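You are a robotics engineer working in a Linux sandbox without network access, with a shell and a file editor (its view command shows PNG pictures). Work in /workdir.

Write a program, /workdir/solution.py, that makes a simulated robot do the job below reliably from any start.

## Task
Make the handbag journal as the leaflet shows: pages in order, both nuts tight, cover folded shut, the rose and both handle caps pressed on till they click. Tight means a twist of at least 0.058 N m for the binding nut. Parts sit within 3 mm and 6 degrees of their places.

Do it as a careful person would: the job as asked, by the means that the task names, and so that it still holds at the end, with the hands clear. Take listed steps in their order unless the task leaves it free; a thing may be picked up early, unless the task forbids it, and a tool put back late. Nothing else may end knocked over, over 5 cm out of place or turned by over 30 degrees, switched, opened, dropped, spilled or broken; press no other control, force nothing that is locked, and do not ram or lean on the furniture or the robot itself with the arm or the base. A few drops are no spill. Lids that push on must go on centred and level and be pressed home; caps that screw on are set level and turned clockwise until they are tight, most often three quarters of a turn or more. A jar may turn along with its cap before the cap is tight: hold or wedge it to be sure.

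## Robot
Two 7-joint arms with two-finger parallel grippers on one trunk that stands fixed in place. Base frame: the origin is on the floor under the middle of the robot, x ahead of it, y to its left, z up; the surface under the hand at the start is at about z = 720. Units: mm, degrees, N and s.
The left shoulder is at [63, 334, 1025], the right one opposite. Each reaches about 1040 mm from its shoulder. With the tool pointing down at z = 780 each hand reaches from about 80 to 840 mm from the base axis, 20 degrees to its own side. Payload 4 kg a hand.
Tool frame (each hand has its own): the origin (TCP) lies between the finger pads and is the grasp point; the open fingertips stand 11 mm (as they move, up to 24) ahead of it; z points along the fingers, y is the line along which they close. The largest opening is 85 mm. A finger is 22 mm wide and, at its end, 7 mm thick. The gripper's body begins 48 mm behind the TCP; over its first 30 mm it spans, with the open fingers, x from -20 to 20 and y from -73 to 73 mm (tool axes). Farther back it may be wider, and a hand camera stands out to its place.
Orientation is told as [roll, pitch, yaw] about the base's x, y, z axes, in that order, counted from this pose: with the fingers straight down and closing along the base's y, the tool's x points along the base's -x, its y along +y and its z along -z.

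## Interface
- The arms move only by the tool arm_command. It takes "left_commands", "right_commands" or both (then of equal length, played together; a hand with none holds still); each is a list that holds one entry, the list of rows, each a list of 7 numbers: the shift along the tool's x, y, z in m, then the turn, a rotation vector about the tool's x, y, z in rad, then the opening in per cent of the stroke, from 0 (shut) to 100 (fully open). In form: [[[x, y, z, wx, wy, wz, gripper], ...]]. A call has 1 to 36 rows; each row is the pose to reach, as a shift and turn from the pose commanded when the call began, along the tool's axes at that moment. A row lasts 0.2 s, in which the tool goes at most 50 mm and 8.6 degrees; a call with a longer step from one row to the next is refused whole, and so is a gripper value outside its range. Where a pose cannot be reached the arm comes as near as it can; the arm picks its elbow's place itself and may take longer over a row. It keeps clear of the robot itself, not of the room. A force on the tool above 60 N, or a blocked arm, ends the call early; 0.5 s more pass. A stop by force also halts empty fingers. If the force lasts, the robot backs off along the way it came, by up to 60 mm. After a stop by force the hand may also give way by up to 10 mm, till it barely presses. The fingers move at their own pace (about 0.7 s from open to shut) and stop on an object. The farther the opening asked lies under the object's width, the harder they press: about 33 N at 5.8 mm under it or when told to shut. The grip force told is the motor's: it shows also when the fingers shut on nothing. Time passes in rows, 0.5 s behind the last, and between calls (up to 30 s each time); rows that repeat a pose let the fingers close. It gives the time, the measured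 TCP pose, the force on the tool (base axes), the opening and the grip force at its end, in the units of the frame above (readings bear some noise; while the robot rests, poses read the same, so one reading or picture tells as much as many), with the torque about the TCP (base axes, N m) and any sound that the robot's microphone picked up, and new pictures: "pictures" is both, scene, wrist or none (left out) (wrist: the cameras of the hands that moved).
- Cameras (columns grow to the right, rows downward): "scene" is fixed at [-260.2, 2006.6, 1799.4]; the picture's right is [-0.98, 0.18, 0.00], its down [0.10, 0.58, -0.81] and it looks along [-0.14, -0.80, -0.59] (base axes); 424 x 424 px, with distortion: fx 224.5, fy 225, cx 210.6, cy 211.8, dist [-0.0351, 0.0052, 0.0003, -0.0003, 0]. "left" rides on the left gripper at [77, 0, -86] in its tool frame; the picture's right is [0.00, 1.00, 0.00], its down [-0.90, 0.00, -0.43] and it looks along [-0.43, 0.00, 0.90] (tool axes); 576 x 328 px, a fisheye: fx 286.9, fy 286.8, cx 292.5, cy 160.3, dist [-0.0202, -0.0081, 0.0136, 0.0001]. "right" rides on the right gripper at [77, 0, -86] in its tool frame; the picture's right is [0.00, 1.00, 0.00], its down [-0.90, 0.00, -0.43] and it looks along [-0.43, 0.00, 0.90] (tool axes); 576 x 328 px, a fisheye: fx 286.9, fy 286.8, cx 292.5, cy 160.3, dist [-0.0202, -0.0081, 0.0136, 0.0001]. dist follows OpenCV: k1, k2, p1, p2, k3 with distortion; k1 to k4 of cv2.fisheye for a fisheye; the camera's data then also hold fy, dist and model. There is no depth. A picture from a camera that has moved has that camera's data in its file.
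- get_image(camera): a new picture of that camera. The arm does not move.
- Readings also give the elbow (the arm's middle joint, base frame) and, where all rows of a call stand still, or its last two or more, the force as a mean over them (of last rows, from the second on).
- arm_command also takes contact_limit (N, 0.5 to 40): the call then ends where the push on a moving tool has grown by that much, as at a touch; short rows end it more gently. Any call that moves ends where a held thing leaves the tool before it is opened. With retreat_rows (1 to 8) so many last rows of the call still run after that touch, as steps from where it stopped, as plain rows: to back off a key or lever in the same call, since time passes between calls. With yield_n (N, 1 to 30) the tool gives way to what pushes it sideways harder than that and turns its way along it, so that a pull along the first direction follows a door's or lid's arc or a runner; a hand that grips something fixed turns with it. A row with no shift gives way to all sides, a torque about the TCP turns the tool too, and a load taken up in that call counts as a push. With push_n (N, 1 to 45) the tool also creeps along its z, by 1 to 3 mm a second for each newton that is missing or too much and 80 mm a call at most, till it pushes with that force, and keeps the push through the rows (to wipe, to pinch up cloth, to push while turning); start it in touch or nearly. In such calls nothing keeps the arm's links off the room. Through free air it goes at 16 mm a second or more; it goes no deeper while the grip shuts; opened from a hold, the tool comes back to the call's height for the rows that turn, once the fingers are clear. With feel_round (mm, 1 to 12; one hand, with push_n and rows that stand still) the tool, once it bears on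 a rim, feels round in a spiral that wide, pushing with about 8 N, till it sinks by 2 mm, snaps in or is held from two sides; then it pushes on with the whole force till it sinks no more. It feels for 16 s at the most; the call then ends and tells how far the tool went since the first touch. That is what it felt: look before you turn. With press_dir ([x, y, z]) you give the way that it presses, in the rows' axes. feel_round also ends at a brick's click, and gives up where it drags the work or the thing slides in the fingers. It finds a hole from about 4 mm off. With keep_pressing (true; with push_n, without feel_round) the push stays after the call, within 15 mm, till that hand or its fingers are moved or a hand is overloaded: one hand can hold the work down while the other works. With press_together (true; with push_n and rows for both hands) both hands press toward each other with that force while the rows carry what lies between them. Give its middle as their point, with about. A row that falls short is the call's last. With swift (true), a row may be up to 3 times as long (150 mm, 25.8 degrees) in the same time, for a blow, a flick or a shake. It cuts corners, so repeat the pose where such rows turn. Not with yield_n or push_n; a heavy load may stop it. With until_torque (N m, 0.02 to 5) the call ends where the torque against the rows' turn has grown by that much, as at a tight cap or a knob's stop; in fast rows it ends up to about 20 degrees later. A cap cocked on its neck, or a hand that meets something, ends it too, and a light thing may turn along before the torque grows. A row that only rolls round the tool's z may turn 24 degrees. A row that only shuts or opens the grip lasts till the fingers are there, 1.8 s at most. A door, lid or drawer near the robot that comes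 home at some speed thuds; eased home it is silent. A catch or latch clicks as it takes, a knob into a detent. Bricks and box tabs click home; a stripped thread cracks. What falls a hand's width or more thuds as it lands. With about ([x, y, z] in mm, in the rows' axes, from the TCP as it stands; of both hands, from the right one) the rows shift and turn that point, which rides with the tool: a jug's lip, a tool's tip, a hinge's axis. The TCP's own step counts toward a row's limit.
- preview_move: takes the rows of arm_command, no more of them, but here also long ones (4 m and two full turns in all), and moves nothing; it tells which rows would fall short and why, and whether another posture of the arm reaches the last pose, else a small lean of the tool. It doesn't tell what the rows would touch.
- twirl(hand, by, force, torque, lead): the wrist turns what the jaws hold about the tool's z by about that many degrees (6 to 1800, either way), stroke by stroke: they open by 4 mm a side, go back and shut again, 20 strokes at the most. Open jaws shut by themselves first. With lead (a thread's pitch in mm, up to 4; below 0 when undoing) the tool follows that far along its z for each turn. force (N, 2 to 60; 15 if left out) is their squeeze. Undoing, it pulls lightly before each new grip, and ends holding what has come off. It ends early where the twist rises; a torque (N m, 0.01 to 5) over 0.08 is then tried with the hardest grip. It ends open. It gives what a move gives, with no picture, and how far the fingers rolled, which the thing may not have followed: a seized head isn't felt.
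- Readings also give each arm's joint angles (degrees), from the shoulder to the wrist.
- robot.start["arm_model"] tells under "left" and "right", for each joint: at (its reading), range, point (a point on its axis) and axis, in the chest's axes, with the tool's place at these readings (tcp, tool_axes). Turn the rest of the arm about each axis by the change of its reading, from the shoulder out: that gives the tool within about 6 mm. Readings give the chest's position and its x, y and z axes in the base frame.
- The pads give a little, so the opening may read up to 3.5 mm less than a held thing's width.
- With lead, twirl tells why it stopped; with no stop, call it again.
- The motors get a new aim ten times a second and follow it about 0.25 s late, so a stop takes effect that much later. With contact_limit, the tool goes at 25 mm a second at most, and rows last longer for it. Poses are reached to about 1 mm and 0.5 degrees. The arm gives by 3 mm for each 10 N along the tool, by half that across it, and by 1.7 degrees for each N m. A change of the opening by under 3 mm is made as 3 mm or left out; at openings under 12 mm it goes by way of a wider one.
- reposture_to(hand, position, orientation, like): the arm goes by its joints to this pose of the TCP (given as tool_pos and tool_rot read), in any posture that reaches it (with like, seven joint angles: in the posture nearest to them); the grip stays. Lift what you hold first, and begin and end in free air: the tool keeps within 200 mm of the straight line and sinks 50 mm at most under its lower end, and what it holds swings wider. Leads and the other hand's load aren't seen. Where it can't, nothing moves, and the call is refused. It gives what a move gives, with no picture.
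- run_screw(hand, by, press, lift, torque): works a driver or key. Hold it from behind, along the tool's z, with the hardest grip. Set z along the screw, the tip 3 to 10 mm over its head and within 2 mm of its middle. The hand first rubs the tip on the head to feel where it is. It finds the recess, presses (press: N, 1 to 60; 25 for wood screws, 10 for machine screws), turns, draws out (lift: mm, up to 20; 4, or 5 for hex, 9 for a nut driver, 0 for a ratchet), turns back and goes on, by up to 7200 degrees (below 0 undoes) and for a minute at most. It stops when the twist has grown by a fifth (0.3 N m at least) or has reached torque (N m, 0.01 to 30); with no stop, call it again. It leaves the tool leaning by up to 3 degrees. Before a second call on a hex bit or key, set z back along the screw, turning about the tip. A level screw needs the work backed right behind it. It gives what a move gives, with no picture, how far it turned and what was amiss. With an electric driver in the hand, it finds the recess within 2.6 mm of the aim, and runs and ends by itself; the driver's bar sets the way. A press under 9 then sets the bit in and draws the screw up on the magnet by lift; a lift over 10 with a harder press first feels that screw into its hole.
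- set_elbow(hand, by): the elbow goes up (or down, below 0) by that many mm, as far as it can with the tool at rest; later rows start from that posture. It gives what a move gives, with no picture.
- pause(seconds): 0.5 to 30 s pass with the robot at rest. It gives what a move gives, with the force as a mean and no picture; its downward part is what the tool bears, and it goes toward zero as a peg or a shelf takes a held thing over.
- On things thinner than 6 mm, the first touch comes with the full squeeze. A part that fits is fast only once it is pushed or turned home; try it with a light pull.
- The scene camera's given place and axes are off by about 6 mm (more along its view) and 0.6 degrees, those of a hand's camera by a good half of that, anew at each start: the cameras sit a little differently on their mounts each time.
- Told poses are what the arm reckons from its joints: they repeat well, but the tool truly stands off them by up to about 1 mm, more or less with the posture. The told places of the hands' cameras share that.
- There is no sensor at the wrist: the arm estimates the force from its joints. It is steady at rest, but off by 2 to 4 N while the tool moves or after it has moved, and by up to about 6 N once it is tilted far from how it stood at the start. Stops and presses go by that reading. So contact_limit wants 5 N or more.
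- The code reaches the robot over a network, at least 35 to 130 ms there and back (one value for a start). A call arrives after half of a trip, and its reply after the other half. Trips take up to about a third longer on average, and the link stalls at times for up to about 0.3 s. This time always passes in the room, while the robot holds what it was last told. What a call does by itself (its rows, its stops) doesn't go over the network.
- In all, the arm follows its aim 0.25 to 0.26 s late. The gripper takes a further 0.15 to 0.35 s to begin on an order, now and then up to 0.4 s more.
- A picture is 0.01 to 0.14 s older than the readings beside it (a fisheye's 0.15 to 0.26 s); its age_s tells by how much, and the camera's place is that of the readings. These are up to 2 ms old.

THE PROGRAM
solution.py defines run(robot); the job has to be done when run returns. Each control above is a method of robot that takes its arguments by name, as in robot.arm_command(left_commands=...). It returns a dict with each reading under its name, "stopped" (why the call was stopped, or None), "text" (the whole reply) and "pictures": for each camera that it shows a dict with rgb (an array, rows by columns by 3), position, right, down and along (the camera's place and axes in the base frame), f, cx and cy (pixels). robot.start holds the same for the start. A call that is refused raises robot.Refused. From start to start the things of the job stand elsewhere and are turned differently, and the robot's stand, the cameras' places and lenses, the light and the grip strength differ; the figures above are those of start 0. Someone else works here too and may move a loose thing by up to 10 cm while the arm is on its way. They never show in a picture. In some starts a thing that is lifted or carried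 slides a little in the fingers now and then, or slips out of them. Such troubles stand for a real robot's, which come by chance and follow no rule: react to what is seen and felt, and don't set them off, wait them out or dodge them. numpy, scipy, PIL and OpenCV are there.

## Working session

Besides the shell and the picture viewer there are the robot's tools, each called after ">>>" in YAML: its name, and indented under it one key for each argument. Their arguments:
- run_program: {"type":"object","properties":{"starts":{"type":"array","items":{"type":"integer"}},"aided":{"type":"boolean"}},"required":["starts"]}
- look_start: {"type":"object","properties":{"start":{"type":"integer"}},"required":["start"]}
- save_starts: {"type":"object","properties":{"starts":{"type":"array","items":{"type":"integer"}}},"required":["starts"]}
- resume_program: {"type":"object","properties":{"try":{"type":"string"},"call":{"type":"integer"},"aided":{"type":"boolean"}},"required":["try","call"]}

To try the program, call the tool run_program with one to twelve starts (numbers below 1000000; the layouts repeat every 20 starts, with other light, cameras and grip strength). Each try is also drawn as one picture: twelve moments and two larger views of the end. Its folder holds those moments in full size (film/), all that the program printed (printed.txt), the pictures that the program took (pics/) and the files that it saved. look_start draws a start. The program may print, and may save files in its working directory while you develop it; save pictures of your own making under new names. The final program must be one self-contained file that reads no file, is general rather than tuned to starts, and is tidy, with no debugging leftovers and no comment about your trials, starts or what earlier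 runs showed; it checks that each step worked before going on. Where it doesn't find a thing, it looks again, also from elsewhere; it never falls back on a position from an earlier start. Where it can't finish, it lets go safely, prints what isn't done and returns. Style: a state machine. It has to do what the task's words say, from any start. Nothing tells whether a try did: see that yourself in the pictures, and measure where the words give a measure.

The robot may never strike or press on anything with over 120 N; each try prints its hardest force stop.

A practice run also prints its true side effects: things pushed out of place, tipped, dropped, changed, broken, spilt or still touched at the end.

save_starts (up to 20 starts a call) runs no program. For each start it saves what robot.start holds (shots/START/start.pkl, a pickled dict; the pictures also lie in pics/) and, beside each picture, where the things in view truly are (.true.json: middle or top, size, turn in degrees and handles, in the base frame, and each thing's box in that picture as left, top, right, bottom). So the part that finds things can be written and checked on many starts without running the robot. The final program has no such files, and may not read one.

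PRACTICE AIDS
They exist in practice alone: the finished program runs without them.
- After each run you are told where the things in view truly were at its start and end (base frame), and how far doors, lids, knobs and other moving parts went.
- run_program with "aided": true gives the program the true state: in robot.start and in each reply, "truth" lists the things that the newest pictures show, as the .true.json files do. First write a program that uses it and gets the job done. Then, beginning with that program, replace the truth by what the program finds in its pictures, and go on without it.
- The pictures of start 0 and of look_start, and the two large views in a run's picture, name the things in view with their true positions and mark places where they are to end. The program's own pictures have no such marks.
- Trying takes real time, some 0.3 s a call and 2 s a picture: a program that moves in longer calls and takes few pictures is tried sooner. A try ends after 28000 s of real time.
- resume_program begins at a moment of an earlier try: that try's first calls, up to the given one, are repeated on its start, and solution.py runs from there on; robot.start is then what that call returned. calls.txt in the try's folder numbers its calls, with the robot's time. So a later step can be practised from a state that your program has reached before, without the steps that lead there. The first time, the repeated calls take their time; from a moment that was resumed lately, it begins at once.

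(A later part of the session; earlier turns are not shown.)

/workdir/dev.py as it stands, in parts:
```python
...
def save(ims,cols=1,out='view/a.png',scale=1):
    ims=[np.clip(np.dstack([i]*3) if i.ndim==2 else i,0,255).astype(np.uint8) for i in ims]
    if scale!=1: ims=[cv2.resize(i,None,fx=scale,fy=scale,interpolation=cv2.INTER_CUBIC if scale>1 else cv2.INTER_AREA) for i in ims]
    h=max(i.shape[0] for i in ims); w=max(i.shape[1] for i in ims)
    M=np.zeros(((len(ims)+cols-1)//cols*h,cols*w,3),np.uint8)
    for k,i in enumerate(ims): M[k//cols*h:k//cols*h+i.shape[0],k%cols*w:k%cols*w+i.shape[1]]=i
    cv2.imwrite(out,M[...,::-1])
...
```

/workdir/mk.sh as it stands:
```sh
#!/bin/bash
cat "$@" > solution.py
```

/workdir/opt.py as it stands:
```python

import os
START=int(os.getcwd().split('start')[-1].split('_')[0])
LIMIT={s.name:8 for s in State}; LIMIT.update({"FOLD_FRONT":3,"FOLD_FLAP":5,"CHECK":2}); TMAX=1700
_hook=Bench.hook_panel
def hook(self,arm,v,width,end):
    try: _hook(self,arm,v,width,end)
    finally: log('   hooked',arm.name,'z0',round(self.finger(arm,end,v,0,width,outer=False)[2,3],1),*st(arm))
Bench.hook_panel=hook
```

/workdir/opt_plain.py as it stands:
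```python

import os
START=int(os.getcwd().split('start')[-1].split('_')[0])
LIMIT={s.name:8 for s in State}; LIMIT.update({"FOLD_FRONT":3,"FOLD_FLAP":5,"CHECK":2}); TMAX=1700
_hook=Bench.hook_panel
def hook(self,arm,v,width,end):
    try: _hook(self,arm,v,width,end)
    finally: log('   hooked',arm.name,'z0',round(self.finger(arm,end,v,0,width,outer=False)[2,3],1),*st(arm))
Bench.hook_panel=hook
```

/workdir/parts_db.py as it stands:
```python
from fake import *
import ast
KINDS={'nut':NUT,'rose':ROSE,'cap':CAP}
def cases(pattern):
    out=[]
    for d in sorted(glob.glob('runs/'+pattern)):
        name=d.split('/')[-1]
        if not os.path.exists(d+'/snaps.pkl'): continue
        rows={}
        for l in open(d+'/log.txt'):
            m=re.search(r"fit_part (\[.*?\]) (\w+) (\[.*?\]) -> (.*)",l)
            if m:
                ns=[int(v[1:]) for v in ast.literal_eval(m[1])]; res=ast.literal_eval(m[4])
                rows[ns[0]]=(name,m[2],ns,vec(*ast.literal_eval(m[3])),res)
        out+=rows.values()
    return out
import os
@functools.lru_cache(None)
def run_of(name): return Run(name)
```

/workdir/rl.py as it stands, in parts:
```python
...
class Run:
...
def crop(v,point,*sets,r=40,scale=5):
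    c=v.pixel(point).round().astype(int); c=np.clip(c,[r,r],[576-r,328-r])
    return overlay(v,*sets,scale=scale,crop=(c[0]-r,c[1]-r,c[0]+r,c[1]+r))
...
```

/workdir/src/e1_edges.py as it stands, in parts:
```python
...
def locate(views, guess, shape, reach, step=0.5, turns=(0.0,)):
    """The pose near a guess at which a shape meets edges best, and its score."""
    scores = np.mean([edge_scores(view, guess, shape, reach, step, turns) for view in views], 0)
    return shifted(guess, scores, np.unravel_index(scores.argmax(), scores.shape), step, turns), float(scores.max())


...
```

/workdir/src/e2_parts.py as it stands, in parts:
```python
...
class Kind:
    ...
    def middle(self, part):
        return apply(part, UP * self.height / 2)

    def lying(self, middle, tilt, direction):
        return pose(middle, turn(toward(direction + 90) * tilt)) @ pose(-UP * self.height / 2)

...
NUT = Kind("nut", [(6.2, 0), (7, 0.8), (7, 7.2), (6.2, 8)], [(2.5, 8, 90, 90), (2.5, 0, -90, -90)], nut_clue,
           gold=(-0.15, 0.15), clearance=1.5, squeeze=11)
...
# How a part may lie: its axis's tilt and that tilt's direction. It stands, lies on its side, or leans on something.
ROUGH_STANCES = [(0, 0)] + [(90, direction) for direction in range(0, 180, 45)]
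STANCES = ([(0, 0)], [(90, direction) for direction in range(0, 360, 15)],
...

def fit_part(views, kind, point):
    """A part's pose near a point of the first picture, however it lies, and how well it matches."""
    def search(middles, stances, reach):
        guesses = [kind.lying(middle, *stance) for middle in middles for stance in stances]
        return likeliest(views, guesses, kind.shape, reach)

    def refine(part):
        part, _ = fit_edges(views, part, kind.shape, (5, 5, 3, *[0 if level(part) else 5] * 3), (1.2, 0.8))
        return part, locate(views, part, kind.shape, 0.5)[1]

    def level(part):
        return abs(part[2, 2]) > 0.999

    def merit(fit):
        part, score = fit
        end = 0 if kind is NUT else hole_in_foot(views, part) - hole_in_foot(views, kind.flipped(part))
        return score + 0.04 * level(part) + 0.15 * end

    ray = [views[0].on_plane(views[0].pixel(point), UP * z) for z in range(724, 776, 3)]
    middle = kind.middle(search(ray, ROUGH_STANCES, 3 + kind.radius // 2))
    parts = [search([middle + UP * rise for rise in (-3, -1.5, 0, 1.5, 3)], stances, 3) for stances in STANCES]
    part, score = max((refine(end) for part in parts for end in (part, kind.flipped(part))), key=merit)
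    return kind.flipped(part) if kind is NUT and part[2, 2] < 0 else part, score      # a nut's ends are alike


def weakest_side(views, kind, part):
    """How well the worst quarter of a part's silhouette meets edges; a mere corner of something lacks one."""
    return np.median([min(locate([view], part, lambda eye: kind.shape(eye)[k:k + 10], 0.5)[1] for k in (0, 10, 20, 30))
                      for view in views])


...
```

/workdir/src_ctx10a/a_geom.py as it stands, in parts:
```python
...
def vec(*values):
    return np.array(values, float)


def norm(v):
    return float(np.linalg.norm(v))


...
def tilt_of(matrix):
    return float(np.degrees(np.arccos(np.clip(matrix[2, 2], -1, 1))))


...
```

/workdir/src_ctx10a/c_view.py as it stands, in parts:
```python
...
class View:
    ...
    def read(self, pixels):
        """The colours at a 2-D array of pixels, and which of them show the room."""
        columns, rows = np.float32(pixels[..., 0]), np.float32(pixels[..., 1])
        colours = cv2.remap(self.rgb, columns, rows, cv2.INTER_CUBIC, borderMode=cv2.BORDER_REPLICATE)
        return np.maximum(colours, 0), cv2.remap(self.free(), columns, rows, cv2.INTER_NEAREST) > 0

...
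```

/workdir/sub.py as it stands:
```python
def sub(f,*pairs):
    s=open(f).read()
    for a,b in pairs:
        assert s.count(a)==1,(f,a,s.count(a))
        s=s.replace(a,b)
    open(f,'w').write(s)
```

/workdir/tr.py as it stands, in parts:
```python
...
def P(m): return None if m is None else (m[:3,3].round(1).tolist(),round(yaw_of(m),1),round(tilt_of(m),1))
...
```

```bash
cd /workdir; cat > t_reach.py <<'E'
from rl import *
r=Run('033_start216'); vs=[r(169),r(172)]
src=open('src/e2_parts.py').read(); a=src.index('def fit_part'); b=src.index('def weakest_side')
for reach in ('3 + kind.radius // 2','2 + kind.radius'):
  for extra in ('[]','[(45,d) for d in range(0,360,90)]','[(45,d) for d in range(0,360,45)]'):
    exec(src[a:b].replace('3 + kind.radius // 2',reach).replace('ROUGH_STANCES','ROUGH_STANCES+'+extra))
    t=time.time(); p,s=fit_part(vs,NUT,vec(353.99,343.92,732)); print(reach,extra,P(p),round(s,2),NUT.middle(p),time.time()-t)
true=NUT.lying(vec(354,351,727.3),40,-15)
print(locate(vs,true,NUT.shape,3))
save([crop(v,vec(354,351,727),r=30,scale=5) for v in vs],cols=2)
E
python3 t_reach.py
```

```text
3 + kind.radius // 2 [] ([353.98, 338.45, 722.28], -167.65, 80.77) 0.28 [350.03 338.49 722.92] 1.9908068180084229
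3 + kind.radius // 2 [(45,d) for d in range(0,360,90)] ([353.98, 338.45, 722.28], -167.65, 80.77) 0.28 [350.03 338.49 722.92] 2.412790536880493
3 + kind.radius // 2 [(45,d) for d in range(0,360,45)] ([353.98, 338.45, 722.28], -167.65, 80.77) 0.28 [350.03 338.49 722.92] 2.763906478881836
2 + kind.radius [] ([353.98, 338.45, 722.28], -167.65, 80.77) 0.28 [350.03 338.49 722.92] 2.026101589202881
2 + kind.radius [(45,d) for d in range(0,360,90)] ([351.0, 351.66, 723.25], -3.04, 38.73) 0.41 [348.54 351.18 726.37] 2.598928689956665
2 + kind.radius [(45,d) for d in range(0,360,45)] ([351.0, 351.66, 723.25], -3.04, 38.73) 0.41 [348.54 351.18 726.37] 3.1550915241241455
(array([[  0.78,   0.06,   0.62, 348.52],
       [  0.06,   0.98,  -0.17, 352.17],
       [ -0.62,   0.17,   0.77, 724.24],
       [  0.  ,   0.  ,   0.  ,   1.  ]]), 0.17479167878627777)
```

```bash
cd /workdir; python3 - <<'E'
from sub import sub
sub('src/e2_parts.py',
("middle = kind.middle(search(ray, ROUGH_STANCES, 3 + kind.radius // 2))",
 "middle = kind.middle(search(ray, ROUGH_STANCES + [(45, direction) for direction in range(0, 360, 90)], 9))"))
E
cat > t_reg.py <<'E'
from parts_db import *
from multiprocessing import Pool
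def one(c):
    name,k,ns,pt,res=c; r=run_of(name); vs=[r(n) for n in ns]; kind=KINDS[k]
    p,s=fit_part(vs,kind,pt); w=weakest_side(vs,kind,p)
    old=res[0][0]
    return name[-3:],k,ns,res[1],round(s,2),round(float(w),2),round(float(norm(p[:3,3]-old)),1),res[0][2],round(tilt_of(p))
if __name__=='__main__':
    cs=cases('033*'); print(len(cs))
    for x in Pool(2).imap(one,cs):
        if x[6]>1 and (x[3]>0.36 or x[4]+x[5]>0.5) or abs(x[3]-x[4])>0.04 and max(x[3],x[4])>0.36: print(*x,flush=True)
E
timeout 570 python3 t_reg.py
```

```text
117
216 nut [169, 172] 0.26 0.41 0.33 13.5 80.9 39
216 nut [199, 202] 0.33 0.46 0.08 13.4 96.7 87
218 cap [507, 510] 0.2 0.31 0.24 7.3 180.0 44
218 cap [571, 574, 577, 580] 0.29 0.36 0.36 6.2 84.3 41
220 nut [141, 144] 0.52 0.52 0.45 8.0 180.0 0
220 nut [161, 164, 167, 170] 0.18 0.33 0.32 15.8 0.0 88
220 nut [203, 206] 0.39 0.48 -0.03 6.6 92.3 75
220 nut [209, 212] 0.3 0.38 0.09 7.6 82.2 88
```

```bash
cd /workdir; diff -r src src_ctx10a | grep '^[<>]' | cut -c1-150
```

```text
< def fit_page(view, page, sigma=ON_LEVEL, reach=6.0, least=(0.27, 0.0)):
<     """A page's pose near a guess, or None if its edges and its holes do not show at least so clearly."""
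> def fit_page(view, page, sigma=ON_LEVEL, reach=6.0):
>     """A page's pose near a guess, or None."""
<     scores = [locate([view], page, lambda eye: outline, 0.5)[1] for outline in (PAGE_EDGE, PAGE_RINGS)]
<     return page if met > 0.55 and np.greater(scores, least).all() else None
>     return page if met > 0.55 and locate([view], page, lambda eye: PAGE_EDGE, 0.5)[1] > 0.27 else None
<         end = 0 if kind is NUT else hole_in_foot(views, part) - hole_in_foot(views, kind.flipped(part))
<         return score + 0.04 * level(part) + 0.15 * end
>         end = part[2, 2] if kind is NUT else hole_in_foot(views, part) - hole_in_foot(views, kind.flipped(part))
>         return score + 0.04 * level(part) + (0.01 if kind is NUT else 0.15) * end
<     middle = kind.middle(search(ray, ROUGH_STANCES + [(45, direction) for direction in range(0, 360, 90)], 9))
>     middle = kind.middle(search(ray, ROUGH_STANCES, 3 + kind.radius // 2))
<     part, score = max((refine(end) for part in parts for end in (part, kind.flipped(part))), key=merit)
<     return kind.flipped(part) if kind is NUT and part[2, 2] < 0 else part, score      # a nut's ends are alike
>     return max((refine(end) for part in parts for end in (part, kind.flipped(part))), key=merit)
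<                 if self.clasped:
<                     self.bag_view()
<                 else:
<                     self.look_at_cover(arm, place[:3, 3], 170, arm.yaw + vec(-30, 0, 30))
>                 self.look_at_cover(arm, place[:3, 3], 170, arm.yaw + vec(-30, 0, 30))
<             if arm.clicked or self.foot(arm) < top - 2 and norm((arm.load() - base)[:2, 3]) < kind.radius - 1.5:
>             if self.foot(arm) < top - 2 and norm((arm.load() - base)[:2, 3]) < 3.5:
<             page = fit_page(view, page, (10, 10, 3, 3, 3, 5), reach=3, least=(0.16, 0.17))
>             page = fit_page(view, page, (10, 10, 3, 3, 3, 5), reach=3)
<                  for way in (1, -1) for pitch in range(-24, 19, 6)]
>                  for way in (1, -1) for pitch in range(-12, 19, 6)]
```

```bash
cd /workdir; cp opt_plain.py opt.py; ./mk.sh src/[a-z]*.py tr.py res.py opt.py; python3 -c "import ast;ast.parse(open('solution.py').read())"; awk 'length>120' src/*.py; rm -rf src_ctx11a; cp -r src src_ctx11a
```

```text
(no output)
```

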